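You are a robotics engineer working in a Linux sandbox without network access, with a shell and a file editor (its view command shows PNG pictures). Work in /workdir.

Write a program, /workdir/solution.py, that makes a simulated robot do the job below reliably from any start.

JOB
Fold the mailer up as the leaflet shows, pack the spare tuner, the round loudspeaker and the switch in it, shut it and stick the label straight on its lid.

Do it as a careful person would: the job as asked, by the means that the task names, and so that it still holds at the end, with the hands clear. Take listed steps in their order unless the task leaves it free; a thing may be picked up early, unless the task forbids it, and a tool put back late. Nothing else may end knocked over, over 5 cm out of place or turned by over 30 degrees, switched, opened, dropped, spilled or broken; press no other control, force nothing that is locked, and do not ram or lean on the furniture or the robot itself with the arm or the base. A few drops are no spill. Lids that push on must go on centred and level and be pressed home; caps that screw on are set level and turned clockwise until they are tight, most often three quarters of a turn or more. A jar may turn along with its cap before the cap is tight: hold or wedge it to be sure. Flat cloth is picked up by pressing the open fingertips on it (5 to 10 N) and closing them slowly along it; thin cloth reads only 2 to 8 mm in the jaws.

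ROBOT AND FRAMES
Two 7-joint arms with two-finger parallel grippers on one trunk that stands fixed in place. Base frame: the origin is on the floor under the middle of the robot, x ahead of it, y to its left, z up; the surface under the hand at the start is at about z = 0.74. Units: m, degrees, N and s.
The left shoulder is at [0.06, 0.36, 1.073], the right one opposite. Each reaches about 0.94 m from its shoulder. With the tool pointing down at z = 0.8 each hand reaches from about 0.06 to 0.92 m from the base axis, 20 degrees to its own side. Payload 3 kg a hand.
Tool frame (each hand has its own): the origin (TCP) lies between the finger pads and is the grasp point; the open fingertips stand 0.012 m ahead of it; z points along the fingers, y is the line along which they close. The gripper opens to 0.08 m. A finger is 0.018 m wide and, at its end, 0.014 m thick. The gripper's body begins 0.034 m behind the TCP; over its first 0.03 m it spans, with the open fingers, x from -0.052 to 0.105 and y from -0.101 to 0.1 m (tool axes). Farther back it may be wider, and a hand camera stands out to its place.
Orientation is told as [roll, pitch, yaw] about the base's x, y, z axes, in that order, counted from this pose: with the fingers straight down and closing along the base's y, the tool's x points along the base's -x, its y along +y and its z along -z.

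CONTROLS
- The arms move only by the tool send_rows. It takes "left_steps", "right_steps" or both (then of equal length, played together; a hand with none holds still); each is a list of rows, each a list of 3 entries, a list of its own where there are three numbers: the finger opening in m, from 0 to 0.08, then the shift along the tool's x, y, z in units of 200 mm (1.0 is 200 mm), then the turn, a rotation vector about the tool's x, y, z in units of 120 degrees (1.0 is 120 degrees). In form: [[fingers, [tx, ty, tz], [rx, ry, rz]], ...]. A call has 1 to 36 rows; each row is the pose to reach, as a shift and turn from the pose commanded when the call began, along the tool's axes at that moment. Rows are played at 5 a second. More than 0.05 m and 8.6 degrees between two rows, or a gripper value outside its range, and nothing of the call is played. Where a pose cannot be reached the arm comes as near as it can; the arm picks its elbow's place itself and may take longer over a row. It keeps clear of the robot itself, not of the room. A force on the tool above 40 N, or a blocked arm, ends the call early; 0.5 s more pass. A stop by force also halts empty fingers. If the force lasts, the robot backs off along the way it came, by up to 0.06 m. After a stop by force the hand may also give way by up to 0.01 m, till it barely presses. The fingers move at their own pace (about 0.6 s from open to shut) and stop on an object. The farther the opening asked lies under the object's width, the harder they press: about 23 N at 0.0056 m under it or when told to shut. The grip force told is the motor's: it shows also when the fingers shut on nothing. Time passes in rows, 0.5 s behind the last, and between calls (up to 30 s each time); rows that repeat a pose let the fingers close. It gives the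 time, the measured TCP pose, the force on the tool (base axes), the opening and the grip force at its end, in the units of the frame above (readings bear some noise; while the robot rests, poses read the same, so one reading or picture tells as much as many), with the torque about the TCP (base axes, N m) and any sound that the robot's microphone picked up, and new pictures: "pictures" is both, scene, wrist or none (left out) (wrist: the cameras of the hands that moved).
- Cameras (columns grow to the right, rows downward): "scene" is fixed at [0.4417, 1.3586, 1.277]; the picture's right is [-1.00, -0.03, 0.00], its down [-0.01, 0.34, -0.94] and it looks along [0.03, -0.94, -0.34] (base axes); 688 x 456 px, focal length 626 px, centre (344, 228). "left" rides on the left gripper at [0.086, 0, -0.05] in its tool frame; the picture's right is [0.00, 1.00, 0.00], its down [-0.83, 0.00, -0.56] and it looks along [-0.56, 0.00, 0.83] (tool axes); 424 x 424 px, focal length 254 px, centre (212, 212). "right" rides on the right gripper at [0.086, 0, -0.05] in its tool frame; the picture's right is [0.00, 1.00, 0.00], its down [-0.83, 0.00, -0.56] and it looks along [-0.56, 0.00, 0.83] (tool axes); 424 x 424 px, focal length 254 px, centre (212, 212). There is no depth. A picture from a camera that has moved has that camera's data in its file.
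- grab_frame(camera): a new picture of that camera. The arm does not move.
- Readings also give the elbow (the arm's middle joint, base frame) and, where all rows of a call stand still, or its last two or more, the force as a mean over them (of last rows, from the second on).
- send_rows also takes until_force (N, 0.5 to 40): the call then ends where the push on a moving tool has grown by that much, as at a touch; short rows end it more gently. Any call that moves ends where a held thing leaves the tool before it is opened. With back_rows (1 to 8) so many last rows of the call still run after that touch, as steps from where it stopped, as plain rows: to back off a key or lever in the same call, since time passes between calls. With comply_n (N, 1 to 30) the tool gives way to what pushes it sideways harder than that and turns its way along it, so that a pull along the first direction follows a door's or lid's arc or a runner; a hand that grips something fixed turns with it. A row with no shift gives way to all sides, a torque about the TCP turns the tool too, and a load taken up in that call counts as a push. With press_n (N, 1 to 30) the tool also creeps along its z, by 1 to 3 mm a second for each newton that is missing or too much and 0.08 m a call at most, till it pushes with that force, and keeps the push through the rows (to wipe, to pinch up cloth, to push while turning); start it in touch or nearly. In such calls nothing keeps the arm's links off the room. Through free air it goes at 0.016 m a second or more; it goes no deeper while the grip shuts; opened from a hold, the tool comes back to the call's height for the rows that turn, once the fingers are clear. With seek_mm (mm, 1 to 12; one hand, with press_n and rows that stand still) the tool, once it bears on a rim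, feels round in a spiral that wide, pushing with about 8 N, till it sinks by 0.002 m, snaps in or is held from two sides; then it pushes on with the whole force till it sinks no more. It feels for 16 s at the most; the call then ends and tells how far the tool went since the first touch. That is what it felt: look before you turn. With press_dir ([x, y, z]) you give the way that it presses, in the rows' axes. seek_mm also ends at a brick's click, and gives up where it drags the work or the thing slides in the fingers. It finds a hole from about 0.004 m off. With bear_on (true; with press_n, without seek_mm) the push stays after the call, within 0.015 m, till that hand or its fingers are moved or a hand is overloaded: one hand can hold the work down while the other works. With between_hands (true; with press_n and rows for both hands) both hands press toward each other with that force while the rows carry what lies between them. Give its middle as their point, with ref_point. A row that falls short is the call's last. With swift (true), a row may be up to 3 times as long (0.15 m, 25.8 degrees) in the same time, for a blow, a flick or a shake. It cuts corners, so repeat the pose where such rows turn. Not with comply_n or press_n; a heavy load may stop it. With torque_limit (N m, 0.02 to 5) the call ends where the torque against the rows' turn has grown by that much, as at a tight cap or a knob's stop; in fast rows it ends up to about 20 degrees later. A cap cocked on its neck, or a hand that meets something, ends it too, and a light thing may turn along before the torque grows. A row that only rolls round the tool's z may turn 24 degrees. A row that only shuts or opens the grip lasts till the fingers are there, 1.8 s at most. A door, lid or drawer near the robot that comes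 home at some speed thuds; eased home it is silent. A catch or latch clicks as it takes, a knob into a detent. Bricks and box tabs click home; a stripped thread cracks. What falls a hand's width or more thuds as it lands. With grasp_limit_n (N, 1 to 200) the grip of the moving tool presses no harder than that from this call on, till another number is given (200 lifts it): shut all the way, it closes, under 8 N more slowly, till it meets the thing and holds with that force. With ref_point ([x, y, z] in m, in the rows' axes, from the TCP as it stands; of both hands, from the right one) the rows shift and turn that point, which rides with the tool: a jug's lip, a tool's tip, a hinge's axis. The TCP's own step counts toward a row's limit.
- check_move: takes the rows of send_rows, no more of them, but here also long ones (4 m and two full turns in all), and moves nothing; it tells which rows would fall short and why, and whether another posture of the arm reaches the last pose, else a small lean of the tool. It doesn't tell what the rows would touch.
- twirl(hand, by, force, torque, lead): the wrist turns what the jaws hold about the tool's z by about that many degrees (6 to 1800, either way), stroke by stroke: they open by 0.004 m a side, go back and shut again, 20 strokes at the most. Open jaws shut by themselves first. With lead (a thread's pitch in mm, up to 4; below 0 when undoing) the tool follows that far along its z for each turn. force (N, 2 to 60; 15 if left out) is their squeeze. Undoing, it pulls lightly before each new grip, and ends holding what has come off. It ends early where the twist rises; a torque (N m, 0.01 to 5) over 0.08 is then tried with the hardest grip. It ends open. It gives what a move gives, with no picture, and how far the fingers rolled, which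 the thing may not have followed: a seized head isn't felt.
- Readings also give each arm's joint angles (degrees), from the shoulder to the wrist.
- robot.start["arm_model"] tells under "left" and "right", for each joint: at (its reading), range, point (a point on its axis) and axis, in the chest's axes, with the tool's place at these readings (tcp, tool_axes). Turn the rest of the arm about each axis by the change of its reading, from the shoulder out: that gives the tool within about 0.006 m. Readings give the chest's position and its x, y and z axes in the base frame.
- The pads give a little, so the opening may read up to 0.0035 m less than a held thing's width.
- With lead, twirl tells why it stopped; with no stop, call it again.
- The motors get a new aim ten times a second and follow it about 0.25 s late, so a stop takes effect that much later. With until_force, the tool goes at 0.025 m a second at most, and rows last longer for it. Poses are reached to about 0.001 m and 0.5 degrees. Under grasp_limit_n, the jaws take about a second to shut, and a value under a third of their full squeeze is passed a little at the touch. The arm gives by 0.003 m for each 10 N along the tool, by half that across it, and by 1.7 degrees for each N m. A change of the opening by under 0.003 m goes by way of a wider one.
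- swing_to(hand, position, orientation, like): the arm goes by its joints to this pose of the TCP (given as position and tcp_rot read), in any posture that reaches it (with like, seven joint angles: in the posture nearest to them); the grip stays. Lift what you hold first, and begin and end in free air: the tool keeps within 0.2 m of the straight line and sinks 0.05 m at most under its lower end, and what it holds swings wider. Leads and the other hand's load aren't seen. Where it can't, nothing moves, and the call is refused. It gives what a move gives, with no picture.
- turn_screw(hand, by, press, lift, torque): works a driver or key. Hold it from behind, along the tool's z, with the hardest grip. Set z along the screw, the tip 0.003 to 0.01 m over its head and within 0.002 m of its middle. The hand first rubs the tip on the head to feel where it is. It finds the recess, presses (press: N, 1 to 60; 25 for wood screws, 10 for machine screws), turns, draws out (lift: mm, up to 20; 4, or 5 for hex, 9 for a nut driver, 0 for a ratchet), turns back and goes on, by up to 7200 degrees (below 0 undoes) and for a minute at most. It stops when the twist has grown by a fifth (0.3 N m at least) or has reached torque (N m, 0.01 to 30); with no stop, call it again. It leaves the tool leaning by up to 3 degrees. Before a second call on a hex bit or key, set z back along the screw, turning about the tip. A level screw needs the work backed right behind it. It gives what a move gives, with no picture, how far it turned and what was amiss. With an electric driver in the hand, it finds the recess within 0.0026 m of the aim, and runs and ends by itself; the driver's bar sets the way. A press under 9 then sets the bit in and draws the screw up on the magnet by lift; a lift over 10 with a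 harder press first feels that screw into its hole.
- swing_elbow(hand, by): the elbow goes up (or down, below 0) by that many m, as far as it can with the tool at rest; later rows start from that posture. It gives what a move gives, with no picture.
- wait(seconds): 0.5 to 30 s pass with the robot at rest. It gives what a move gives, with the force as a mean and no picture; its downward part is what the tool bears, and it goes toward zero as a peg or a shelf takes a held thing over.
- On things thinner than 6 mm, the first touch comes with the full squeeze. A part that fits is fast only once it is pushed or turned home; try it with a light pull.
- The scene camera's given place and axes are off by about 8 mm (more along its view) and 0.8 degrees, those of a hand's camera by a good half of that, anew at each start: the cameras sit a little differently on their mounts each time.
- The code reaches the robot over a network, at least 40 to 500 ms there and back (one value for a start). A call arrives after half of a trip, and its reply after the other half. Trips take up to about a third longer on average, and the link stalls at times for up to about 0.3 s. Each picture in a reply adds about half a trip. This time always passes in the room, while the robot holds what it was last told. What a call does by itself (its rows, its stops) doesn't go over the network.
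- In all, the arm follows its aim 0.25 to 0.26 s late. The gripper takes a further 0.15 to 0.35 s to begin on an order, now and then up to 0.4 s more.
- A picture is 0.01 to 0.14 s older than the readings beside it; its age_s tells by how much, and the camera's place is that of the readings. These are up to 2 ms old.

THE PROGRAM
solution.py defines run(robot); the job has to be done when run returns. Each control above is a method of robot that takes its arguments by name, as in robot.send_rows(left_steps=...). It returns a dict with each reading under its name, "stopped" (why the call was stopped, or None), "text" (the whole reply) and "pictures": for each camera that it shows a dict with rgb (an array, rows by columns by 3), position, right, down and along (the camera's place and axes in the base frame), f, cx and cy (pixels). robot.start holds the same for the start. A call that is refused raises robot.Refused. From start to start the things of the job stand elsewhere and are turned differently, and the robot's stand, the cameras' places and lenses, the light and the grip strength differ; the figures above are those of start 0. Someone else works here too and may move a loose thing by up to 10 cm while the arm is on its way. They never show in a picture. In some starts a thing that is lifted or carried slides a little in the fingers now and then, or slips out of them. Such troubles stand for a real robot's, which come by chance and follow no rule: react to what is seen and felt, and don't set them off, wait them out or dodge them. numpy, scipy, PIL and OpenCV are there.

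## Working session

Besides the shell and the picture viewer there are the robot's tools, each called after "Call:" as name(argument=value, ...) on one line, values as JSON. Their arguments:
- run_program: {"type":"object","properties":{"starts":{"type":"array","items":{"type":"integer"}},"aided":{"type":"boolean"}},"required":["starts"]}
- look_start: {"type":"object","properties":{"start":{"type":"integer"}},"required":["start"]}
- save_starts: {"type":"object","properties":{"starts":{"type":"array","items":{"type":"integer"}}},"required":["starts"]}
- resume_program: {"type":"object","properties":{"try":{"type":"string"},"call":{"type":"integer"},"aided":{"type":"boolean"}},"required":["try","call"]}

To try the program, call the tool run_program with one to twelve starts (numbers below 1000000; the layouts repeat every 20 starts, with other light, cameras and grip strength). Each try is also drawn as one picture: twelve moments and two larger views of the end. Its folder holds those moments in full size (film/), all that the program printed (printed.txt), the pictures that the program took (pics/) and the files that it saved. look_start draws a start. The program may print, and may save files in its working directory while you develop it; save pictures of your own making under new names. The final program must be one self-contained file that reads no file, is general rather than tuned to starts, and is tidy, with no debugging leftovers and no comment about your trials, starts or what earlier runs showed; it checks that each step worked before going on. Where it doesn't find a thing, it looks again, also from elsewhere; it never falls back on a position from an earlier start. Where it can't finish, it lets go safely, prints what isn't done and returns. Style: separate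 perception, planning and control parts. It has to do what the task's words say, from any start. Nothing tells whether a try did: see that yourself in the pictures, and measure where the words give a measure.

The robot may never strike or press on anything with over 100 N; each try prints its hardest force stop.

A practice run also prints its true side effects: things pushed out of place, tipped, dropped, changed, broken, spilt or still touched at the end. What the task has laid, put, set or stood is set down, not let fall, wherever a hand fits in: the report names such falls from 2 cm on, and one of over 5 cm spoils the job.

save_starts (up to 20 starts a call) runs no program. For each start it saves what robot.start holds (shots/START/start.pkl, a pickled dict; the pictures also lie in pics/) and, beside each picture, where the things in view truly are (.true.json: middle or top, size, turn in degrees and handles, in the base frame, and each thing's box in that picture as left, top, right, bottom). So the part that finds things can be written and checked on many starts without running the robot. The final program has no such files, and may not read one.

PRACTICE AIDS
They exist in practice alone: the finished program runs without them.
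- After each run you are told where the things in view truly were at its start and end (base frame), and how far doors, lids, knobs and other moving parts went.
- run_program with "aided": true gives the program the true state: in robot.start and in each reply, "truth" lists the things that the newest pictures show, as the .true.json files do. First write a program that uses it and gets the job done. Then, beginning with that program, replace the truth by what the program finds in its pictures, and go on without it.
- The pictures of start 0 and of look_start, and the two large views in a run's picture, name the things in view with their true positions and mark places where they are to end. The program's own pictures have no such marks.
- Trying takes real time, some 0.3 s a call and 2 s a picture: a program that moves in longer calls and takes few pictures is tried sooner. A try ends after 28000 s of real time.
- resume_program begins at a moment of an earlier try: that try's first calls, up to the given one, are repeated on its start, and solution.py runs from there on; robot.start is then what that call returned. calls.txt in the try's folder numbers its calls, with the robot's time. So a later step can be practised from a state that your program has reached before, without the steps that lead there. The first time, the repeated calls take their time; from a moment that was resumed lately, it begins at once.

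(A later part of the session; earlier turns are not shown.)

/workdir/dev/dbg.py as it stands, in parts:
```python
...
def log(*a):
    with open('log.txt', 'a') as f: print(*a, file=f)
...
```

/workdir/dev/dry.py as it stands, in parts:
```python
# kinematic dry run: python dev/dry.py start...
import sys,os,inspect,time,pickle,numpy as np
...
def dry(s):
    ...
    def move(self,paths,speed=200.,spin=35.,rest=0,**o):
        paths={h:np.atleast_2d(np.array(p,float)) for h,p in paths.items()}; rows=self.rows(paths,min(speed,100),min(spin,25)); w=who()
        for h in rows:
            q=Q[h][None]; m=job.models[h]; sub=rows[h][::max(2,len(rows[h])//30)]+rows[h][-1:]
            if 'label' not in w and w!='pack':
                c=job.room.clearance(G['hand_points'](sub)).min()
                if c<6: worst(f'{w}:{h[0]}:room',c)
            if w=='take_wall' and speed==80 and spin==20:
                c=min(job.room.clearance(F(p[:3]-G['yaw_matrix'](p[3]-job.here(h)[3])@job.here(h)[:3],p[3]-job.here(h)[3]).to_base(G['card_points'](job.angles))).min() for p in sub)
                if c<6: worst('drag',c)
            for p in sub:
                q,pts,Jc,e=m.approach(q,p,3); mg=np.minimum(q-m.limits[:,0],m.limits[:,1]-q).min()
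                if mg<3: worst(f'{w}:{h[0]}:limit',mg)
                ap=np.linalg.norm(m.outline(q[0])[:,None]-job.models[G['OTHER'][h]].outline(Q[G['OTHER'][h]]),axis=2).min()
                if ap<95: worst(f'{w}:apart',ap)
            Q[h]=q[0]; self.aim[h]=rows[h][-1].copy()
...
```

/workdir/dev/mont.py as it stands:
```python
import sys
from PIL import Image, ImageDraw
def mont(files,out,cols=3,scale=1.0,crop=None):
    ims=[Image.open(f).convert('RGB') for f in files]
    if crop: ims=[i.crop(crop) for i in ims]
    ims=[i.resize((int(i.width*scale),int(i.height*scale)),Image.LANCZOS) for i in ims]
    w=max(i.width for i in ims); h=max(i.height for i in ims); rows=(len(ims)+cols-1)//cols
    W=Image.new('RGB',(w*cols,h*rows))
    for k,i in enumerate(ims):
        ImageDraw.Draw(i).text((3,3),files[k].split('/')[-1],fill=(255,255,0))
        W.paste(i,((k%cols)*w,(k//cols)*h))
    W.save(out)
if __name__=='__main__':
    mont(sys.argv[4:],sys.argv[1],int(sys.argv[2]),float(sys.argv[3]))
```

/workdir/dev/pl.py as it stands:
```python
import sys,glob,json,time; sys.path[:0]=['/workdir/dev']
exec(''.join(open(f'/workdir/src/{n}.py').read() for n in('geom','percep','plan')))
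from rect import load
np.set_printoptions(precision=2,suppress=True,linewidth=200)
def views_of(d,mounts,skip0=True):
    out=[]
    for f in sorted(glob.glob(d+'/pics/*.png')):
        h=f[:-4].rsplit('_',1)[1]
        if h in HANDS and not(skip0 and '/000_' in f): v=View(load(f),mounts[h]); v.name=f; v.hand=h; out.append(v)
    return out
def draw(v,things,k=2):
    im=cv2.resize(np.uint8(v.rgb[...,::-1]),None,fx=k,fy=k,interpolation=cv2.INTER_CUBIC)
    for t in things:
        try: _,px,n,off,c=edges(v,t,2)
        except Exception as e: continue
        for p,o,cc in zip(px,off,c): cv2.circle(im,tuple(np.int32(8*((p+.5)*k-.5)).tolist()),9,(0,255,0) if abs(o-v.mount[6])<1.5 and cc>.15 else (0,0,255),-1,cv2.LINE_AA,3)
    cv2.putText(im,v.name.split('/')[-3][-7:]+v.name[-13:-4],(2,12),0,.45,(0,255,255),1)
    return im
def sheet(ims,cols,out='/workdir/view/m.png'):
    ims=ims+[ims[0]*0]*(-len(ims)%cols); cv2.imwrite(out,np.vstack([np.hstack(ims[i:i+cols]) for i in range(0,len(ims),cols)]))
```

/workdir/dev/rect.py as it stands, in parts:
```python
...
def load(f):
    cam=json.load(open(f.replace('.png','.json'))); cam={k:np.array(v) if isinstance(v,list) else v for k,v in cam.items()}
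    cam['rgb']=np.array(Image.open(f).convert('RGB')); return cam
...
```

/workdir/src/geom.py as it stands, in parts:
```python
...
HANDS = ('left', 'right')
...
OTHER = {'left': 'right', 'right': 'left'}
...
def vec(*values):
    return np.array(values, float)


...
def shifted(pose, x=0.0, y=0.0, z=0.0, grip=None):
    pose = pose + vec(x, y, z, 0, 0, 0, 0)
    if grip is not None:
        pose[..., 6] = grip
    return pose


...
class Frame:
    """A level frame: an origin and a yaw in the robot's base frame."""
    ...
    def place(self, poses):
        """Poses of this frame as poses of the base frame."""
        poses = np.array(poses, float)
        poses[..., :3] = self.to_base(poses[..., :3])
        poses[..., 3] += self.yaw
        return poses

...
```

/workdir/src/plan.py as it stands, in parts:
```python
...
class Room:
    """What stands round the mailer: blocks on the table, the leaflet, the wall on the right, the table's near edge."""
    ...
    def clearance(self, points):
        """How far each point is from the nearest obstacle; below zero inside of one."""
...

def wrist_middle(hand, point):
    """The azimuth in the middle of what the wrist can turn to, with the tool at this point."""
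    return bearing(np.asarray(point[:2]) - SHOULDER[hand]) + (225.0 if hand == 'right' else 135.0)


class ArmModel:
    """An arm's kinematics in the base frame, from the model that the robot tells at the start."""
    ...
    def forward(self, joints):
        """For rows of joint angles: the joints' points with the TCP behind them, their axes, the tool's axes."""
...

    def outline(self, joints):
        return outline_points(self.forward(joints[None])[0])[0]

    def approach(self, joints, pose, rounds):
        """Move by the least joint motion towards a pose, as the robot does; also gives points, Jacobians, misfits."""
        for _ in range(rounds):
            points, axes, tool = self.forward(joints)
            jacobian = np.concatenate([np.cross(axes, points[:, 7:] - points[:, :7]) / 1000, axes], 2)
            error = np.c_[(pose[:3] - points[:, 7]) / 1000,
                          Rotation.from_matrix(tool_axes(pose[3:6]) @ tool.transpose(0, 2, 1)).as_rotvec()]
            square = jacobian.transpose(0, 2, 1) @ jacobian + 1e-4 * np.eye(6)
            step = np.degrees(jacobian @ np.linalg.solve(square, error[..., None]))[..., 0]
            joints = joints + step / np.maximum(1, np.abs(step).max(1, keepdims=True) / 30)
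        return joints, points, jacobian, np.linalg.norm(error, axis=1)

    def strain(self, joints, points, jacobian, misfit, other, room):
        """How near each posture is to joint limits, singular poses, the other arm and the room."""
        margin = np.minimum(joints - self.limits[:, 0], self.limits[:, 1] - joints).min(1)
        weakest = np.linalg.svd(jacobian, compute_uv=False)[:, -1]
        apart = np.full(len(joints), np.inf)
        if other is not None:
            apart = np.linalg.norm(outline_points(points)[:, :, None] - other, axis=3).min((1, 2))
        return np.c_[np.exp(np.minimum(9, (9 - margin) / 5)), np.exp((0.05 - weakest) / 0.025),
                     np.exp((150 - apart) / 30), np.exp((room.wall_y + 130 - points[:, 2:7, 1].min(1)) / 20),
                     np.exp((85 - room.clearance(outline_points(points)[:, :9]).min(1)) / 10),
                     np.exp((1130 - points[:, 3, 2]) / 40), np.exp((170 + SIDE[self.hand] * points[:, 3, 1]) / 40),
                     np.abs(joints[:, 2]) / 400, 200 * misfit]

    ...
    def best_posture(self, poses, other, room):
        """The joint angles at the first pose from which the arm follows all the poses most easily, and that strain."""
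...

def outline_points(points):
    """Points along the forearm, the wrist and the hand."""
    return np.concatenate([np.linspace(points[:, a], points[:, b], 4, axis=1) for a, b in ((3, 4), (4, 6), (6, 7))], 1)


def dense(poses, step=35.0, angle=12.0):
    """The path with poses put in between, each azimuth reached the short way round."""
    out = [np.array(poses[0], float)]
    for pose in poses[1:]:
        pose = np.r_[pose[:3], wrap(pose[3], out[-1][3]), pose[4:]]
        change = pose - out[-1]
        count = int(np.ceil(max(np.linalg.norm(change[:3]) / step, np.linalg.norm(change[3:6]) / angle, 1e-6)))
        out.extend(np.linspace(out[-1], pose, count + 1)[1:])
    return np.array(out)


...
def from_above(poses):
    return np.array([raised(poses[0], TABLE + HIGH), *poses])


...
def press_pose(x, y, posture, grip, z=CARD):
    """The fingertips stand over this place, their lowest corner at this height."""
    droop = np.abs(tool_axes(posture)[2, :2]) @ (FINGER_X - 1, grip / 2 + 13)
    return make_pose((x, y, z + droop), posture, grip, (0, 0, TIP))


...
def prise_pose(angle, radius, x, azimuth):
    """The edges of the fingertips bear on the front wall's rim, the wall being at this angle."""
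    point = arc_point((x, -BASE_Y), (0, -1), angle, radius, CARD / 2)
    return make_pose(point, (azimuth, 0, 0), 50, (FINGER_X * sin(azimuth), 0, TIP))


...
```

Call:
run_program(starts=[16,0,10,12], aided=true)

```text
start 16: the program ran to its end; ended at 742 s after 291 calls; force stops 4, the hardest at 52 N; side effects: none; picture: runs/062_start16/film.png
truly, at the start (base frame, m): mailer middle [0.436, -0.097, 0.741], turned -15.0 degrees; spare tuner middle [0.423, 0.311, 0.753], turned -158.0 degrees; mailer inside top [0.437, -0.093, 0.743], turned -15.0 degrees; round loudspeaker middle [0.495, 0.346, 0.757], turned 112.0 degrees; switch middle [0.569, 0.377, 0.755], turned 112.0 degrees; label middle [0.436, -0.42, 0.815], turned -99.0 degrees; mailer right outer wall middle [0.553, -0.127, 0.741], turned to -0.0 degrees (shut 90.0, open 0.0); mailer right wall top middle [0.583, -0.135, 0.741], turned to 0.0 degrees (shut 90.0, open 0.0); mailer right front ear middle [0.525, -0.203, 0.741], turned to -0.0 degrees (shut 90.0, open 0.0); mailer right inner wall middle [0.612, -0.143, 0.741], turned to 0.0 degrees (shut 90.0, open 0.0); mailer right back ear middle [0.566, -0.048, 0.741], turned to 0.0 degrees (shut 90.0, open 0.0); mailer front wall middle [0.415, -0.175, 0.741], turned to 0.0 degrees (shut 90.0, open 0.0); mailer back wall middle [0.456, -0.018, 0.741], turned to -0.0 degrees (shut 90.0, open 0.0); order board middle [0.495, 0.346, 0.743], turned 112.0 degrees; mailer right lid wing middle [0.575, 0.033, 0.741], turned to 0.0 degrees (shut 90.0, open 0.0); mailer tuck flap middle [0.496, 0.132, 0.741], turned to -0.0 degrees (shut 90.0, open 0.0)
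truly, at the end (base frame, m): mailer middle [0.495, 0.004, 0.741], turned -90.0 degrees; spare tuner middle [0.423, 0.311, 0.753], turned -158.0 degrees; mailer inside top [0.499, 0.004, 0.743], turned -90.0 degrees; round loudspeaker middle [0.495, 0.346, 0.757], turned 112.0 degrees; switch middle [0.569, 0.377, 0.755], turned 112.0 degrees; label middle [0.436, -0.42, 0.815], turned -99.0 degrees; mailer tuck flap middle [0.62, 0.004, 0.909], turned to 0.6 degrees (shut 90.0, open 0.0); mailer left lid wing middle [0.595, 0.106, 0.839], turned to 0.1 degrees (shut 90.0, open 0.0); mailer lid middle [0.594, 0.004, 0.838], turned to 9.9 degrees (shut 90.0, open 0.0); mailer left back ear middle [0.542, 0.094, 0.776], turned to 90.7 degrees (shut 90.0, open 0.0); label feeder middle [0.486, -0.427, 0.777], turned -99.0 degrees; mailer right lid wing middle [0.594, -0.098, 0.839], turned to 0.6 degrees (shut 90.0, open 0.0); mailer left front ear middle [0.462, 0.097, 0.77], turned to 83.9 degrees (shut 90.0, open 0.0); mailer back wall middle [0.562, 0.004, 0.765], turned to 60.1 degrees (shut 90.0, open 0.0); mailer right inner wall middle [0.495, -0.103, 0.812], turned to 21.2 degrees (shut 90.0, open 0.0); mailer front wall middle [0.438, 0.004, 0.769], turned to 82.7 degrees (shut 90.0, open 0.0)
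truly, parts that move: mailer right outer wall turns from 90 (shut) to 0 (open) degrees: -0 at the start, -0 to 91.3 on the way, 52.4 at the end; mailer right wall top turns from 90 (shut) to 0 (open) degrees: 0 at the start, -0.1 to 91.9 on the way, 56.3 at the end; mailer right front ear turns from 90 (shut) to 0 (open) degrees: -0 at the start, -5.2 to 163.4 on the way, 93.3 at the end; mailer right inner wall turns from 90 (shut) to 0 (open) degrees: 0 at the start, 0 to 113.2 on the way, 21.2 at the end; mailer right back ear turns from 90 (shut) to 0 (open) degrees: 0 at the start, 0 to 151.5 on the way, 89.6 at the end; mailer front wall turns from 90 (shut) to 0 (open) degrees: 0 at the start, 0 to 138.3 on the way, 82.7 at the end; mailer back wall turns from 90 (shut) to 0 (open) degrees: -0 at the start, -0 to 114.6 on the way, 60.1 at the end; mailer right lid wing turns from 90 (shut) to 0 (open) degrees: 0 at the start, 0 to 0.8 on the way, 0.6 at the end
fold the right ears: stopped in row 3 (left hand): the force on the tool passed its limit at 45 N (the readings are from after the stop); the commanded pose is now the measured one
close the right side: right hand out of reach, approached as far as the arm can
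close the right side: stopped in row 10 (right hand): the force on the tool passed its limit at 52 N (the readings are from after the stop); the commanded pose is now the measured one
close the right side: stopped in row 9 (right hand): the force on the tool passed its limit at 49 N (the readings are from after the stop); the commanded pose is now the measured one

start 0: the program ran to its end; ended at 323 s after 122 calls; force stops 0; side effects: none; picture: runs/062_start0/film.png
truly, at the start (base frame, m): mailer middle [0.497, 0.007, 0.741], turned 40.0 degrees; spare tuner middle [0.531, 0.332, 0.753], turned -83.0 degrees; mailer inside top [0.495, 0.01, 0.743], turned 40.0 degrees; round loudspeaker middle [0.517, 0.411, 0.757], turned -173.0 degrees; switch middle [0.507, 0.491, 0.755], turned -173.0 degrees; label middle [0.452, -0.247, 0.815], turned -80.0 degrees; order board middle [0.517, 0.411, 0.743], turned -173.0 degrees; mailer left outer wall middle [0.405, -0.071, 0.741], turned to -0.0 degrees (shut 90.0, open 0.0); mailer left wall top middle [0.382, -0.091, 0.741], turned to 0.0 degrees (shut 90.0, open 0.0); mailer left back ear middle [0.359, -0.006, 0.741], turned to 0.0 degrees (shut 90.0, open 0.0); mailer left inner wall middle [0.359, -0.111, 0.741], turned to 0.0 degrees (shut 90.0, open 0.0); mailer left front ear middle [0.463, -0.127, 0.741], turned to -0.0 degrees (shut 90.0, open 0.0); mailer right lid wing middle [0.47, 0.196, 0.741], turned to 0.0 degrees (shut 90.0, open 0.0); mailer back wall middle [0.445, 0.069, 0.741], turned to -0.0 degrees (shut 90.0, open 0.0); mailer front wall middle [0.55, -0.054, 0.741], turned to 0.0 degrees (shut 90.0, open 0.0); mailer left lid wing middle [0.315, 0.064, 0.741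], turned to 0.0 degrees (shut 90.0, open 0.0)
truly, at the end (base frame, m): mailer middle [0.497, 0.008, 0.742], turned 41.0 degrees; spare tuner middle [0.531, 0.332, 0.753], turned -83.0 degrees; mailer inside top [0.495, 0.011, 0.743], turned 41.0 degrees; round loudspeaker middle [0.517, 0.411, 0.757], turned -173.0 degrees; switch middle [0.507, 0.491, 0.755], turned -173.0 degrees; label middle [0.452, -0.247, 0.815], turned -80.0 degrees; label feeder middle [0.502, -0.238, 0.777], turned -80.0 degrees; mailer right back ear middle [0.53, 0.143, 0.742], turned to 0.1 degrees (shut 90.0, open 0.0); mailer back wall middle [0.444, 0.07, 0.742], turned to -0.0 degrees (shut 90.0, open 0.0); mailer right lid wing middle [0.468, 0.197, 0.742], turned to 0.2 degrees (shut 90.0, open 0.0); mailer lid middle [0.392, 0.129, 0.742], turned to 0.0 degrees (shut 90.0, open 0.0); mailer right outer wall middle [0.589, 0.088, 0.742], turned to 0.1 degrees (shut 90.0, open 0.0); mailer right wall top middle [0.612, 0.108, 0.742], turned to -0.0 degrees (shut 90.0, open 0.0); mailer tuck flap middle [0.342, 0.187, 0.742], turned to 0.1 degrees (shut 90.0, open 0.0); mailer right inner wall middle [0.635, 0.128, 0.742], turned to -0.0 degrees (shut 90.0, open 0.0); mailer left lid wing middle [0.314, 0.063, 0.742], turned to 0.2 degrees (shut 90.0, open 0.0)
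truly, parts that move: mailer left outer wall turns from 90 (shut) to 0 (open) degrees: -0 at the start, -0 to -0 on the way, 0 at the end; mailer left wall top turns from 90 (shut) to 0 (open) degrees: 0 at the start, 0 to 0 on the way, -0 at the end; mailer left back ear turns from 90 (shut) to 0 (open) degrees: 0 at the start, 0 to 0.1 on the way, 0.1 at the end; mailer left inner wall turns from 90 (shut) to 0 (open) degrees: 0 at the start, 0 to 0 on the way, -0 at the end; mailer left front ear turns from 90 (shut) to 0 (open) degrees: -0 at the start, -0 to -0 on the way, 0 at the end; mailer right lid wing turns from 90 (shut) to 0 (open) degrees: 0 at the start, 0 to 0.2 on the way, 0.2 at the end; mailer back wall turns from 90 (shut) to 0 (open) degrees: -0 at the start, -0 to -0 on the way, -0 at the end; mailer front wall turns from 90 (shut) to 0 (open) degrees: 0 at the start, 0 to 0.5 on the way, -0 at the end
raise the front wall: not as it should be: front wall
raise the front wall: not as it should be: front wall
raise the front wall: not as it should be: front wall

start 10: the program ran to its end; ended at 907 s after 360 calls; force stops 0; side effects: none; picture: runs/062_start10/film.png
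truly, at the start (base frame, m): mailer middle [0.482, -0.186, 0.741], turned -10.0 degrees; spare tuner middle [0.616, 0.339, 0.753], turned 98.0 degrees; mailer inside top [0.482, -0.182, 0.743], turned -10.0 degrees; round loudspeaker middle [0.631, 0.26, 0.757], turned 8.0 degrees; switch middle [0.643, 0.181, 0.755], turned 8.0 degrees; label middle [0.456, -0.449, 0.815], turned -75.0 degrees; mailer right front ear middle [0.578, -0.285, 0.741], turned to -0.0 degrees (shut 90.0, open 0.0); mailer right outer wall middle [0.601, -0.208, 0.741], turned to -0.0 degrees (shut 90.0, open 0.0); mailer right wall top middle [0.631, -0.214, 0.741], turned to 0.0 degrees (shut 90.0, open 0.0); mailer front wall middle [0.467, -0.265, 0.741], turned to 0.0 degrees (shut 90.0, open 0.0); mailer right inner wall middle [0.661, -0.219, 0.741], turned to 0.0 degrees (shut 90.0, open 0.0); label feeder middle [0.504, -0.437, 0.777], turned -75.0 degrees; mailer right back ear middle [0.607, -0.128, 0.741], turned to 0.0 degrees (shut 90.0, open 0.0); mailer back wall middle [0.496, -0.106, 0.741], turned to -0.0 degrees (shut 90.0, open 0.0); order board middle [0.631, 0.26, 0.743], turned 8.0 degrees; mailer left front ear middle [0.356, -0.244, 0.741], turned to -0.0 degrees (shut 90.0, open 0.0)
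truly, at the end (base frame, m): mailer middle [0.48, -0.015, 0.741], turned -90.0 degrees; spare tuner middle [0.616, 0.339, 0.753], turned 98.0 degrees; mailer inside top [0.484, -0.015, 0.743], turned -90.0 degrees; round loudspeaker middle [0.631, 0.26, 0.757], turned 8.0 degrees; switch middle [0.643, 0.181, 0.755], turned 8.0 degrees; label middle [0.456, -0.449, 0.815], turned -75.0 degrees; mailer tuck flap middle [0.552, -0.015, 0.923], turned to 1.1 degrees (shut 90.0, open 0.0); mailer left lid wing middle [0.545, 0.087, 0.849], turned to 0.1 degrees (shut 90.0, open 0.0); mailer lid middle [0.545, -0.015, 0.848], turned to 0.5 degrees (shut 90.0, open 0.0); mailer left wall top middle [0.48, 0.076, 0.797], turned to 87.2 degrees (shut 90.0, open 0.0); mailer right lid wing middle [0.545, -0.117, 0.849], turned to 0.6 degrees (shut 90.0, open 0.0); mailer left outer wall middle [0.48, 0.079, 0.769], turned to 89.4 degrees (shut 90.0, open 0.0); label feeder middle [0.504, -0.437, 0.777], turned -75.0 degrees; mailer back wall middle [0.536, -0.015, 0.769], turned to 83.8 degrees (shut 90.0, open 0.0); mailer front wall middle [0.425, -0.015, 0.769], turned to 86.4 degrees (shut 90.0, open 0.0); mailer right wall top middle [0.48, -0.105, 0.797], turned to 87.4 degrees (shut 90.0, open 0.0)
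truly, parts that move: mailer right front ear turns from 90 (shut) to 0 (open) degrees: -0 at the start, -1.1 to 161.3 on the way, 89.4 at the end; mailer right outer wall turns from 90 (shut) to 0 (open) degrees: -0 at the start, -0 to 90.7 on the way, 89.4 at the end; mailer right wall top turns from 90 (shut) to 0 (open) degrees: 0 at the start, 0 to 88 on the way, 87.4 at the end; mailer front wall turns from 90 (shut) to 0 (open) degrees: 0 at the start, 0 to 139.3 on the way, 86.4 at the end; mailer right inner wall turns from 90 (shut) to 0 (open) degrees: 0 at the start, 0 to 115.1 on the way, 91.8 at the end; mailer right back ear turns from 90 (shut) to 0 (open) degrees: 0 at the start, -1.2 to 159.9 on the way, 89.4 at the end; mailer back wall turns from 90 (shut) to 0 (open) degrees: -0 at the start, -0 to 88.5 on the way, 83.8 at the end; mailer left front ear turns from 90 (shut) to 0 (open) degrees: -0 at the start, -6.7 to 161.1 on the way, 89.4 at the end
pack the loudspeaker: the loudspeaker has moved
pack the loudspeaker: the loudspeaker has moved
pack the loudspeaker: the loudspeaker has moved

start 12: the program ran to its end; ended at 139 s after 77 calls; force stops 0; side effects: none; picture: runs/062_start12/film.png
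truly, at the start (base frame, m): mailer middle [0.318, -0.031, 0.741], turned -105.0 degrees; spare tuner middle [0.32, 0.278, 0.753], turned -85.0 degrees; mailer inside top [0.321, -0.032, 0.743], turned -105.0 degrees; round loudspeaker middle [0.308, 0.358, 0.757], turned -175.0 degrees; switch middle [0.299, 0.437, 0.755], turned -175.0 degrees; mailer lid middle [0.472, -0.073, 0.741], turned to -0.0 degrees (shut 90.0, open 0.0); mailer left lid wing middle [0.5, 0.025, 0.741], turned to 0.0 degrees (shut 90.0, open 0.0); mailer tuck flap middle [0.546, -0.093, 0.741], turned to -0.0 degrees (shut 90.0, open 0.0); mailer back wall middle [0.396, -0.053, 0.741], turned to -0.0 degrees (shut 90.0, open 0.0); mailer left back ear middle [0.424, 0.057, 0.741], turned to 0.0 degrees (shut 90.0, open 0.0); mailer right lid wing middle [0.447, -0.172, 0.741], turned to 0.0 degrees (shut 90.0, open 0.0); mailer right back ear middle [0.365, -0.162, 0.741], turned to 0.0 degrees (shut 90.0, open 0.0); mailer leaflet middle [0.735, 0.023, 0.873], turned -82.0 degrees; mailer left outer wall middle [0.349, 0.085, 0.741], turned to -0.0 degrees (shut 90.0, open 0.0); mailer left wall top middle [0.357, 0.115, 0.741], turned to 0.0 degrees (shut 90.0, open 0.0); mailer right outer wall middle [0.286, -0.148, 0.741], turned to -0.0 degrees (shut 90.0, open 0.0)
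truly, at the end (base frame, m): mailer middle [0.318, -0.031, 0.741], turned -105.0 degrees; spare tuner middle [0.32, 0.278, 0.753], turned -85.0 degrees; mailer inside top [0.321, -0.032, 0.743], turned -105.0 degrees; round loudspeaker middle [0.308, 0.358, 0.757], turned -175.0 degrees; switch middle [0.299, 0.437, 0.755], turned -175.0 degrees; label middle [0.33, -0.374, 0.815], turned -106.0 degrees; label feeder middle [0.378, -0.388, 0.777], turned -106.0 degrees; mailer left outer wall middle [0.349, 0.085, 0.741], turned to -0.0 degrees (shut 90.0, open 0.0); mailer left wall top middle [0.357, 0.115, 0.741], turned to 0.0 degrees (shut 90.0, open 0.0); mailer left back ear middle [0.424, 0.057, 0.741], turned to 0.0 degrees (shut 90.0, open 0.0); mailer left front ear middle [0.27, 0.099, 0.741], turned to -0.0 degrees (shut 90.0, open 0.0); mailer left inner wall middle [0.365, 0.144, 0.741], turned to 0.0 degrees (shut 90.0, open 0.0); mailer back wall middle [0.396, -0.053, 0.741], turned to -0.0 degrees (shut 90.0, open 0.0); mailer front wall middle [0.24, -0.01, 0.741], turned to 0.0 degrees (shut 90.0, open 0.0); mailer right lid wing middle [0.447, -0.172, 0.741], turned to 0.0 degrees (shut 90.0, open 0.0); mailer left lid wing middle [0.5, 0.025, 0.741], turned to 0.0 degrees (shut 90.0, open 0.0)
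truly, parts that move: mailer lid turns from 90 (shut) to 0 (open) degrees: -0 at the start, -0 to -0 on the way, -0 at the end; mailer left lid wing turns from 90 (shut) to 0 (open) degrees: 0 at the start, 0 to 0 on the way, 0 at the end; mailer tuck flap turns from 90 (shut) to 0 (open) degrees: -0 at the start, -0 to -0 on the way, -0 at the end; mailer back wall turns from 90 (shut) to 0 (open) degrees: -0 at the start, -0 to -0 on the way, -0 at the end; mailer left back ear turns from 90 (shut) to 0 (open) degrees: 0 at the start, 0 to 0 on the way, 0 at the end; mailer right lid wing turns from 90 (shut) to 0 (open) degrees: 0 at the start, 0 to 0 on the way, 0 at the end; mailer right back ear turns from 90 (shut) to 0 (open) degrees: 0 at the start, 0 to 0 on the way, 0 at the end; mailer left outer wall turns from 90 (shut) to 0 (open) degrees: -0 at the start, -0 to -0 on the way, -0 at the end
raise the front wall: left hand out of reach, approached as far as the arm can
raise the front wall: left hand out of reach, approached as far as the arm can
raise the front wall: left hand out of reach, approached as far as the arm can
```

```bash
cd /workdir; cat > dev/sum.sh <<'E'
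# sum.sh run [pattern]
for x in /workdir/runs/$1*; do echo "#### $(basename $x)"; grep -E "${2:-^==|LOCATED|TROUBLE|GAVE|survey|refused|posture|  #|seen|lies}" $x/log.txt | sed 's/ \+/ /g' | cut -c1-${W:-170}; tail -n 5 $x/printed.txt | grep -A5 -i "error\|Traceback"; done
E
sh dev/sum.sh 062
```

```text
#### 062_start0
== survey the table call 0 clock 0.0
 survey d(-0.6,-0.1,-0.1)
== raise the front wall call 28 clock 37.1
[60] LOCATED 0.98 d(-0.6,0.1,0.0) 
[91] LOCATED 0.98 d(-0.5,0.2,-0.1) 
[122] LOCATED 0.97 d(-0.5,-0.2,0.1) 
GAVE UP three attempts failed
#### 062_start10
== survey the table call 0 clock 0.0
 survey d(0.0,0.4,0.6)
== raise the front wall call 28 clock 42.5
 posture right [ 12. -29. -2. 155. -1. 54. 112.] strain 3.0 [1.5 0. 1.4 0. 0.1 0. 0. 0. 0. ]
 posture right [-49. -51. 55. 152. 43. 70. 76.] strain 3.4 [0.3 0.4 0.5 0. 0.2 0. 1.6 0.3 0.1]
[61] LOCATED 0.97 d(0.1,0.4,0.5) 
== raise the back wall call 61 clock 154.7
[101] LOCATED 0.92 d(-0.0,-0.1,0.6) 
== fold the right ears call 101 clock 295.1
 posture right [-79. 28. 92. 132. -19. 33. -34.] strain 2.1 [0.1 0.1 0.2 0. 0.1 0. 1.3 0.2 0. ]
[129] LOCATED 0.74 d(-0.3,-0.6,0.5) rbe=95/101 tf=1/52 BAD tf
== fold the left ears call 129 clock 383.5
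[158] LOCATED 0.86 d(-0.1,-0.5,0.5) fw=83/87 rbe=94/102 lbe=95/101
== close the right side call 158 clock 471.2
[212] LOCATED 0.84 d(-0.3,-0.2,0.8) rwt=78/14 riw=102/41 rbe=90/81 lfe=87/95 lbe=94/104 BAD rwt BAD riw
== close the left side call 212 clock 605.5
 # 243 stopped in row 6 (left hand): the held thing left the tool; the commanded pose is now the measured one
 # 245 stopped in row 5 (left hand): the held thing left the tool; the commanded pose is now the measured one
 # 250 heard: click, click
[261] LOCATED 0.85 d(0.5,-0.3,0.6) rbe=90/80 lfe=89/82 lwt=80/14 liw=100/0 lbe=89/84 BAD lwt BAD liw
== press the sides home call 261 clock 723.9
 # 271 heard: click, click
[282] LOCATED 0.85 d(0.4,0.3,0.6) rwt=87/50 riw=92/141 rbe=89/81 lfe=89/81 lwt=87/54 liw=92/100 lbe=89/83 BAD rwt BAD riw BAD lwt
== pack the loudspeaker call 282 clock 767.0
TROUBLE the loudspeaker has moved
[308] LOCATED 0.88 d(0.4,-0.2,0.6) rbe=89/81 lfe=89/81 liw=92/101 lbe=89/83
TROUBLE the loudspeaker has moved
[334] LOCATED 0.86 d(0.8,0.1,0.7) rbe=89/80 lfe=89/82 liw=92/102 lbe=89/83 BAD liw
TROUBLE the loudspeaker has moved
[360] LOCATED 0.81 d(0.3,0.0,0.5) rwt=87/83 rbe=89/80 lfe=89/82 lwt=87/35 lbe=89/83 BAD lwt
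GAVE UP three attempts failed
#### 062_start12
== survey the table call 0 clock 0.0
 survey d(0.1,-0.9,0.6)
== raise the front wall call 27 clock 37.0
 posture left [ 61. -25. 7. 152. 4. 54. 50.] strain 2.8 [0.3 0. 1.8 0. 0. 0. 0.6 0. 0. ]
 # 31 left hand out of reach, approached as far as the arm can: row 1 (row 1: the arm would meet the other arm; short by 0.017 m and 0.0 degrees)
TROUBLE left hand out of reach, approached as far as the arm can
[43] LOCATED 0.98 d(0.2,-0.9,0.7) 
 posture left [ 61. -25. 7. 152. 4. 54. 50.] strain 2.8 [0.3 0. 1.8 0. 0. 0. 0.6 0. 0. ]
 # 48 left hand out of reach, approached as far as the arm can: row 1 (row 1: the arm would meet the other arm; short by 0.017 m and 0.0 degrees)
TROUBLE left hand out of reach, approached as far as the arm can
[60] LOCATED 0.98 d(0.2,-1.0,0.7) 
 posture left [ 61. -25. 7. 152. 4. 54. 50.] strain 2.7 [0.3 0. 1.8 0. 0. 0. 0.6 0. 0. ]
 # 65 left hand out of reach, approached as far as the arm can: row 1 (row 1: the arm would meet the other arm; short by 0.017 m and 0.0 degrees)
TROUBLE left hand out of reach, approached as far as the arm can
[77] LOCATED 0.98 d(-0.0,-1.0,0.7) 
GAVE UP three attempts failed
#### 062_start16
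== survey the table call 0 clock 0.0
 survey d(-0.6,-0.3,-0.4)
== raise the front wall call 27 clock 42.3
 posture right [ 23. -27. -0. 153. -0. 54. -53.] strain 2.5 [0.4 0. 2. 0. 0. 0. 0.1 0. 0. ]
[59] LOCATED 0.97 d(-0.3,-0.2,-0.3) 
== raise the back wall call 59 clock 147.2
 # 86 right hand out of reach, approached as far as the arm can: row 19 (row 19: the arm would meet the other arm; short by 0.01 m and 0.0 degrees)
TROUBLE right hand out of reach, approached as far as the arm can
[98] LOCATED 0.38 d(-4.1,54.6,8.6) fw=80/89 bw=60/1 l=6/-2 BAD BOX BAD bw
== fold the right ears call 98 clock 255.3
 # 101 stopped in row 3 (left hand): the force on the tool passed its limit at 45 N (the readings are from after the stop); the commanded pose is now the measured one
TROUBLE stopped in row 3 (left hand): the force on the tool passed its limit at 45 N (the readings are from after the stop); the commanded pose is now the measured one
[111] LOCATED 0.89 d(-0.0,-0.4,-0.3) 
 posture right [-79. 29. 92. 132. -21. 34. -33.] strain 2.2 [0.1 0.1 0.2 0.2 0.1 0. 1.2 0.2 0. ]
[140] LOCATED 0.97 d(-0.0,-0.5,-0.1) rbe=90/95
== fold the left ears call 140 clock 370.8
[169] LOCATED 0.96 d(0.2,-0.5,-0.3) rbe=90/94 lbe=91/96
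== close the right side call 169 clock 453.6
 # 211 right hand out of reach, approached as far as the arm can: row 1 (row 1: the arm can't take that pose from this posture; short by 0.0 m and 4.0 degrees)
TROUBLE right hand out of reach, approached as far as the arm can
 # 214 stopped in row 3 (right hand): the force on the tool passed its limit at 40 N (the readings are from after the stop); the commanded pose is now the measured one
[223] LOCATED 0.78 d(-0.2,-0.8,-0.4) row=67/89 rwt=23/-1 riw=67/-6 rbe=88/101 lfe=84/95 lbe=91/96 BAD row BAD rwt BAD riw BAD rbe BAD lfe
 # 245 stopped in row 10 (right hand): the force on the tool passed its limit at 52 N (the readings are from after the stop); the commanded pose is now the measured one
TROUBLE stopped in row 10 (right hand): the force on the tool passed its limit at 52 N (the readings are from after the stop); the commanded pose is now the measured one
[257] LOCATED 0.91 d(-0.1,-0.4,-0.3) rwt=54/68 riw=28/12 rbe=90/100 lbe=91/96 BAD rwt BAD riw BAD rbe
 # 279 stopped in row 9 (right hand): the force on the tool passed its limit at 49 N (the readings are from after the stop); the commanded pose is now the measured one
TROUBLE stopped in row 9 (right hand): the force on the tool passed its limit at 49 N (the readings are from after the stop); the commanded pose is now the measured one
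[291] LOCATED 0.94 d(-0.1,-0.4,-0.2) rwt=56/66 riw=21/13 rbe=90/95 fw=83/87 lbe=91/96
GAVE UP three attempts failed
```

```bash
cd /workdir && sed -n '/raise the front/,/LOCATED/p' runs/062_start0/log.txt | cut -c1-170; echo; sed -n '/raise the front/,/LOCATED/p' runs/062_start10/log.txt | cut -c1-170;  echo; sed -n '/close the right/,/TROUBLE/p' runs/062_start16/log.txt | tail -12 | cut -c1-200; python - <<'E'
exec(open('/workdir/dev/pl.py').read())
import pickle
st=pickle.load(open('/workdir/shots/0/start.pkl','rb')); m=ArmModel(st,'left')
P=m.forward(np.array([[0,0,0,90,0,90,0.]]))[0][0]; print(P.round())
E
```

```text
== raise the front wall call 28 clock 37.1
   lifter right 40 -90 [ 1.7  0.3 37.2  0.9 37.8]
[35] pressed l:[0.2 28.6 16.6] F[-2.1 8.5 25.9] g79.6 | d(-0.5,-0.2,-0.0) z-0 
[37] edge r:[39.7 -117.5 12.6] F[0.9 -10.3 0.5] g50.2 | d(-0.3,-0.4,-0.0) z-0 
[38] edge r:[39.9 -117.3 13.1] F[0.5 -16.7 0.6] g50.2 | d(-0.3,-0.3,-0.0) z-0 
[39] prised r:[40.1 -96. 46.1] F[0.5 -0.3 -0.3] g50.1 | d(-0.1,-0.1,0.1) z-0 
[40] released r:[39.7 -122.7 28.3] F[0.5 -0.5 -0.5] g50.1 | d(-0.1,-0.1,0.1) z-0 
[43] pressed l:[-0.3 131.3 16.1] F[-2.6 3.1 18.1] g80.0 | d(-0.3,0.1,0.1) z0 
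[48] over r:[40.8 -27.7 43. ] F[0.1 0.4 -0.2] g50.1 | d(-0.3,0.1,0.1) z0 
[60] LOCATED 0.98 d(-0.6,0.1,0.0) 

== raise the front wall call 28 clock 42.5
   lifter right -40 90 [ 69.5 115.2   1.8   4.4   1.2]
   posture right [ 12. -29.  -2. 155.  -1.  54. 112.] strain 3.0 [1.5 0.  1.4 0.  0.1 0.  0.  0.  0. ]
[35] pressed l:[11.1 28.5 16.7] F[-5.3 4.6 23.6] g79.9 | d(0.8,-0.5,0.6) z-0 
[37] edge r:[-41. -117. 12.4] F[-1.2 -13.3 4.5] g50.0 | d(1.1,0.1,0.2) z-0 
[38] edge r:[-41.5 -116. 12.6] F[-0.1 -14.2 2.4] g49.8 | d(1.0,0.9,-0.2) z-0 
[39] edge r:[-41.7 -115.2 12.6] F[-1.5 -16.4 3. ] g49.8 | d(1.5,1.4,-0.3) z-0 
[40] prised r:[-41.2 -101.7 48. ] F[-2.5 -16.5 9. ] g49.9 | d(1.8,2.6,-0.6) z-0 fw=40
[41] released r:[-41.1 -121.6 28.7] F[0.5 -0.9 0.6] g49.9 | d(2.3,2.1,-0.1) z-0 fw=15
[44] pressed l:[10.2 131.6 16.2] F[-5. 4.4 19.2] g79.9 | d(1.9,1.8,-0.1) z0 fw=15
   posture right [-49. -51.  55. 152.  43.  70.  76.] strain 3.4 [0.3 0.4 0.5 0.  0.2 0.  1.6 0.3 0.1]
[49] over r:[-39.4 -28.4 44.2] F[-0.3 -6.8 5.4] g49.9 | d(2.3,1.9,-0.1) z-0 fw=138 lfe=-4
[61] LOCATED 0.97 d(0.1,0.4,0.5) 

[195] (113, 49) r:[74.2 1. 57.7] F[0. 0.2 -0.1] g49.0 l:[-71.4 -53.1 42. ] F[0.8 -0.3 8.1] g2.7 | d(0.9,0.9,0.0) z0 fw=90 lbe=91 lfe=84 rbe=88 rfe=97 riw=86 row=87 rwt=30
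[202] (143, 34) r:[80.2 0.9 42.3] F[8.6 0.6 11.2] g36.6 l:[-48.7 71.4 213.7] F[0.1 1.9 14.6] g0.0 | d(4.8,-13.1,4.6) z-0 bw=64 fw=82 l=21 rbe=94 rfe=97 riw=108 row=91 rwt=30 tf=13
[203] (31, 28) r:[80.5 0.1 41. ] F[3.5 -0.3 18.8] g36.6 | d(4.0,-13.4,4.2) z-0 bw=64 fw=82 l=21 rbe=92 rfe=96 riw=112 row=91 rwt=31 tf=12
[204] (24, 20) r:[82. -0. 40.8] F[-4. -1.4 17. ] g35.9 | d(4.0,-13.6,4.2) z-0 bw=64 fw=82 l=21 rbe=89 rfe=92 riw=113 row=90 rwt=32 tf=11
[205] (16, 12) r:[82.5 0.2 40.9] F[-11.9 1.7 12.9] g35.9 | d(4.9,-13.8,4.5) z-0 bw=64 fw=82 l=21 rbe=89 rfe=92 riw=113 row=90 rwt=33 tf=11
[206] ('pinch', 32, 0) r:[82.8 0.2 40.9] F[-10.5 2. 13.1] g35.9 | d(4.9,-13.8,4.4) z-0 bw=65 fw=82 l=20 rbe=89 rfe=92 riw=112 row=89 rwt=34 tf=11
[207] ('pinch', 29, 0) r:[82.8 0.2 41.2] F[-7.1 -3.8 24.1] g36.5 | d(5.0,-13.7,4.2) z-0 bw=65 fw=82 l=20 rbe=89 rfe=92 riw=110 row=89 rwt=35 tf=11
[208] ('pinch', 24, 0) r:[83. 0.5 39.2] F[-3.8 -5.1 32. ] g36.6 | d(5.1,-13.6,4.2) z-0 bw=65 fw=82 l=20 rbe=89 rfe=92 riw=111 row=89 rwt=36 tf=11
[209] ('pinch', 21, 0) r:[81.9 0.3 35.1] F[-7.8 -1.2 27. ] g38.6 | d(5.1,-13.5,4.3) z-0 bw=65 fw=82 l=20 rbe=89 rfe=92 riw=111 row=89 rwt=36 tf=10
[210] ('pinch', 18, 0) r:[81.9 0.3 33.4] F[-5.7 -2. 32. ] g38.9 | d(5.2,-13.5,4.3) z-0 bw=65 fw=82 l=20 rbe=89 rfe=92 riw=111 row=90 rwt=37 tf=10
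  # 211 right hand out of reach, approached as far as the arm can: row 1 (row 1: the arm can't take that pose from this posture; short by 0.0 m and 4.0 degrees)
TROUBLE right hand out of reach, approached as far as the arm can
[[  60.  360. 1073.]
 [  60.  360. 1073.]
 [  60.  360. 1389.]
 [ 142.  360. 1389.]
 [ 526.  360. 1472.]
 [ 526.  360. 1472.]
 [ 614.  360. 1365.]
 [ 614.  360. 1265.]]
```

```bash
cd /workdir && ls runs/062_start10/pics | grep png | tail -14 | tr '\n' ' '; python dev/mont.py view/m.png 3 1.0 $(ls runs/062_start10/pics/*left.png | tail -5 | head -3)
```

```text
353_left.png 358_left.png 362_left.png 365_left.png 369_left.png 374_left.png 377_left.png 381_left.png 385_left.png 389_left.png 392_left.png 396_left.png 401_left.png 404_left.png 
```

View /workdir/view/m.png

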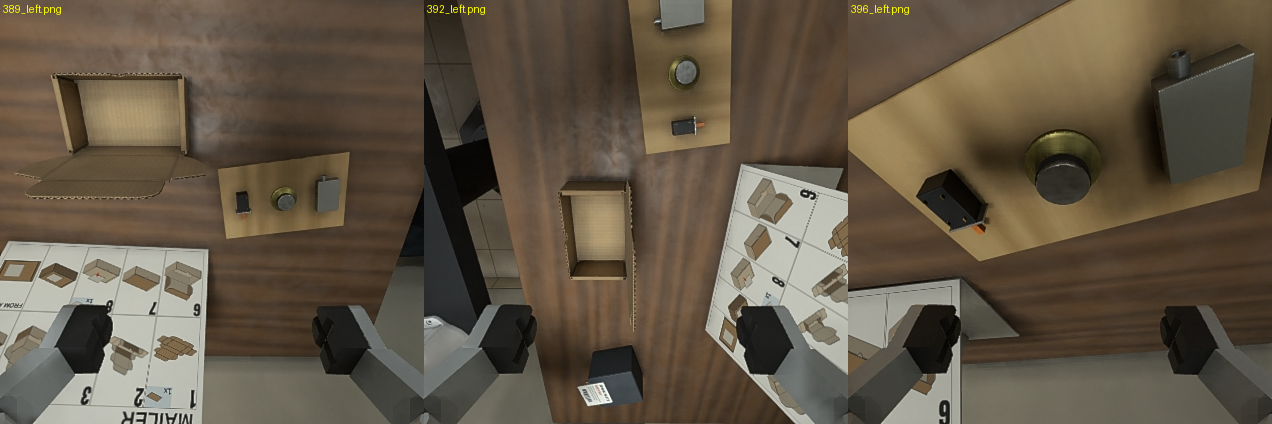

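```bash
cd /workdir && python - <<'E'
p=open('src/plan.py').read()
a=p.index("def outline_points(points):"); b=p.index("def dense(")
p=p[:a]+p[b:]
a=p.index("    def outline(self"); b=p.index("    def approach(")
p=p[:a]+'''    def outline(self, joints):
        """For rows of joint angles: the centres of the BALLS."""
        points, axes, tool = self.forward(np.atleast_2d(joints))
        wrist, tcp = points[:, 4], points[:, 7]
        return np.concatenate([np.linspace(points[:, 3], wrist, 6, axis=1),
                               wrist[:, None] + axes[:, 5, None] * vec(-45, 45)[:, None],
                               tcp[:, None] + HAND_BALLS @ tool.transpose(0, 2, 1)], 1)

'''+p[b:]
a=p.index("        apart = np.full"); b=p.index("        return np.c_[np.exp(np.minimum(9")
p=p[:a]+'''        balls = self.outline(joints)
        apart = np.full(len(joints), np.inf) if other is None else gap_between(balls, other)
'''+p[b:]
p=p.replace("np.exp((150 - apart) / 30)","np.exp((15 - apart) / 15)")
p=p.replace("np.exp((85 - room.clearance(outline_points(points)[:, :9]).min(1)) / 10)","np.exp((20 - (room.clearance(balls) - BALLS)[:, :10].min(1)) / 10)")
p=p.replace("def wrist_middle(",'''# Balls that fill an arm: along the forearm, across the wrist, and in the hand (their centres in the tool's frame).
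HAND_BALLS = np.array([(0, 0, -207), (0, 0, -140), (0, -72, -66), (0, 0, -70), (0, 72, -66), (87, 0, -52)])
BALLS = vec(65, 60, 55, 50, 50, 55, 45, 45, 50, 45, 32, 40, 32, 24)


def gap_between(arms, others):
    """For each outline of one arm, its gap to the outlines of the other; hand against hand is left to the paths."""
    gaps = np.linalg.norm(arms[:, None, :, None] - others[:, None], axis=4) - BALLS - BALLS[:, None]
    gaps[..., -5:, -5:] = np.inf
    return gaps.min((1, 2, 3))


def wrist_middle(''')
open('src/plan.py','w').write(p)
d=open('dev/dry.py').read()
d=d.replace("ap=np.linalg.norm(m.outline(q[0])[:,None]-job.models[G['OTHER'][h]].outline(Q[G['OTHER'][h]]),axis=2).min()","ap=G['gap_between'](m.outline(q[0]),job.models[G['OTHER'][h]].outline(Q[G['OTHER'][h]]))[0]").replace("if ap<95","if ap<int(os.environ.get('AP',10))")
open('dev/dry.py','w').write(d)
E
cat > /tmp/g.py <<'E'
exec(open('/workdir/dev/pl.py').read())
import pickle
st=pickle.load(open('/workdir/shots/0/start.pkl','rb')); M={h:ArmModel(st,h) for h in HANDS}; room=Room(-684)
def follow(h,q,P,o):
    q=np.array(q,float)[None]; out=[]
    for p in dense(P,20,6):
        q=M[h].approach(q,p,4)[0]; B=M[h].outline(q); g=np.linalg.norm(B[0][:,None]-o[0],axis=2)-BALLS-BALLS[:,None]; g[-5:,-5:]=999
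        out.append((int(g.min()),*map(int,np.unravel_index(g.argmin(),g.shape))))
    print(out[::2])
for box,lifter,ql,x,az in((Frame((318,-31,740),-105),'left',[61,-25,7,152,4,54,50],0,-90),(Frame((436,-97,740),-15),'right',[23,-27,0,153,0,54,-53],0,-90),(Frame((482,-186,740),-10),'right',[12,-29,-2,155,-1,54,112],-40,90)):
    h=OTHER[lifter]; near=press_pose(0,26,(90,15,0),80); P=from_above(box.place([shifted(near,z=6)]))
    q,_=M[h].best_posture(P,None,room); q=M[h].approach(q[None],P[-1],20)[0]
    follow(lifter,ql,from_above(box.place([prise_pose(0,59,x,az),prise_pose(45,50,x,az)])),M[h].outline(q))
E
python /tmp/g.py; grep -A12 "== raise the back" runs/062_start16/log.txt | cut -c1-150 | tail -9;  grep "146\|\] 30" runs/062_start10/log.txt | cut -c1-150; grep TROUBLE -A1 runs/062_start16/log.txt | head -2 | cut -c1-100; python - <<'E'
import json
for l in open('/workdir/runs/062_start16/looks.txt'):
    j=json.loads(l); print(j['call'],j['before']['box'],j['true'])
    if j['call']>90: break
E
```

```text
[(70, 10, 3), (57, 11, 7), (42, 11, 7), (39, 11, 7), (36, 9, 7), (34, 9, 7), (29, 8, 7), (31, 8, 7), (14, 8, 7)]
[(152, 11, 8), (134, 11, 8), (120, 11, 8), (114, 11, 8), (114, 9, 8), (108, 9, 8), (106, 8, 8), (101, 8, 9), (89, 8, 8)]
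[(94, 13, 8), (70, 13, 8), (54, 13, 8), (49, 13, 8), (56, 13, 8), (73, 13, 8), (97, 13, 8), (105, 8, 9), (94, 8, 8)]
[63] gripped l:[-71.2 -53.2 41.8] F[0.2 -0.2 0.3] g2.9 | d(-0.9,-0.0,-0.3) z0 fw=90
[64] dragged l:[-71.5 -54.7 42. ] F[0. 0.3 -0.2] g2.9 | d(-1.1,-0.8,0.2) z0 fw=90
[68] pressed r:[71.1 78.7 17. ] F[0.3 -1.8 15.1] g0.0 | d(-1.1,-0.8,0.1) z0 fw=90
[69] base up l:[-72.4 -16.1 114.8] F[-1.3 -2.3 -1.1] g2.9 | d(-2.6,18.3,-1.9) z38 bw=42 fw=60
[74] base down l:[-72.4 -54.3 43. ] F[-0.2 0. 0.1] g2.9 | d(-2.2,-0.4,0.3) z0 bw=19 fw=90
[84] pressed l:[-193. 1.1 15.6] F[1.4 -4.8 17.9] g49.5 | d(-2.4,-3.1,0.9) z0 
[85] 30 r:[10.4 237.1 106.1] F[0.1 1.5 0.5] g50.4 | d(-2.8,-4.2,0.5) z-0 l=4
  # 86 right hand out of reach, approached as far as the arm can: row 19 (row 19: the arm would meet the other arm; short by 0.01 m and 0.0 degrees)
TROUBLE right hand out of reach, approached as far as the arm can
[87] 30 r:[9.9 237.4 106.7] F[-0.1 0.2 0.1] g49.8 | d(1.2,-3.3,0.5) z0 bw=29 l=4
[88] 146 r:[10.1 -94.1 119.8] F[-0.1 1.2 0.4] g49.8 | d(1.2,-3.5,0.5) z0 fw=81 l=12
TROUBLE right hand out of reach, approached as far as the arm can
[98] LOCATED 0.38 d(-4.1,54.6,8.6) fw=80/89 bw=60/1 l=6/-2 BAD BOX BAD bw
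59 [[436.43977312801843, -96.85740000893018, 740.0], 345.6742041441094] [[438.20001668066686, -95.21135375260806, 740.0], -14.483500870065525]
98 [[405.0, -15.0, 740.0], -110.0] [[460.42023249016853, -26.998690286163942, 740.0], -100.60886010771324]
```

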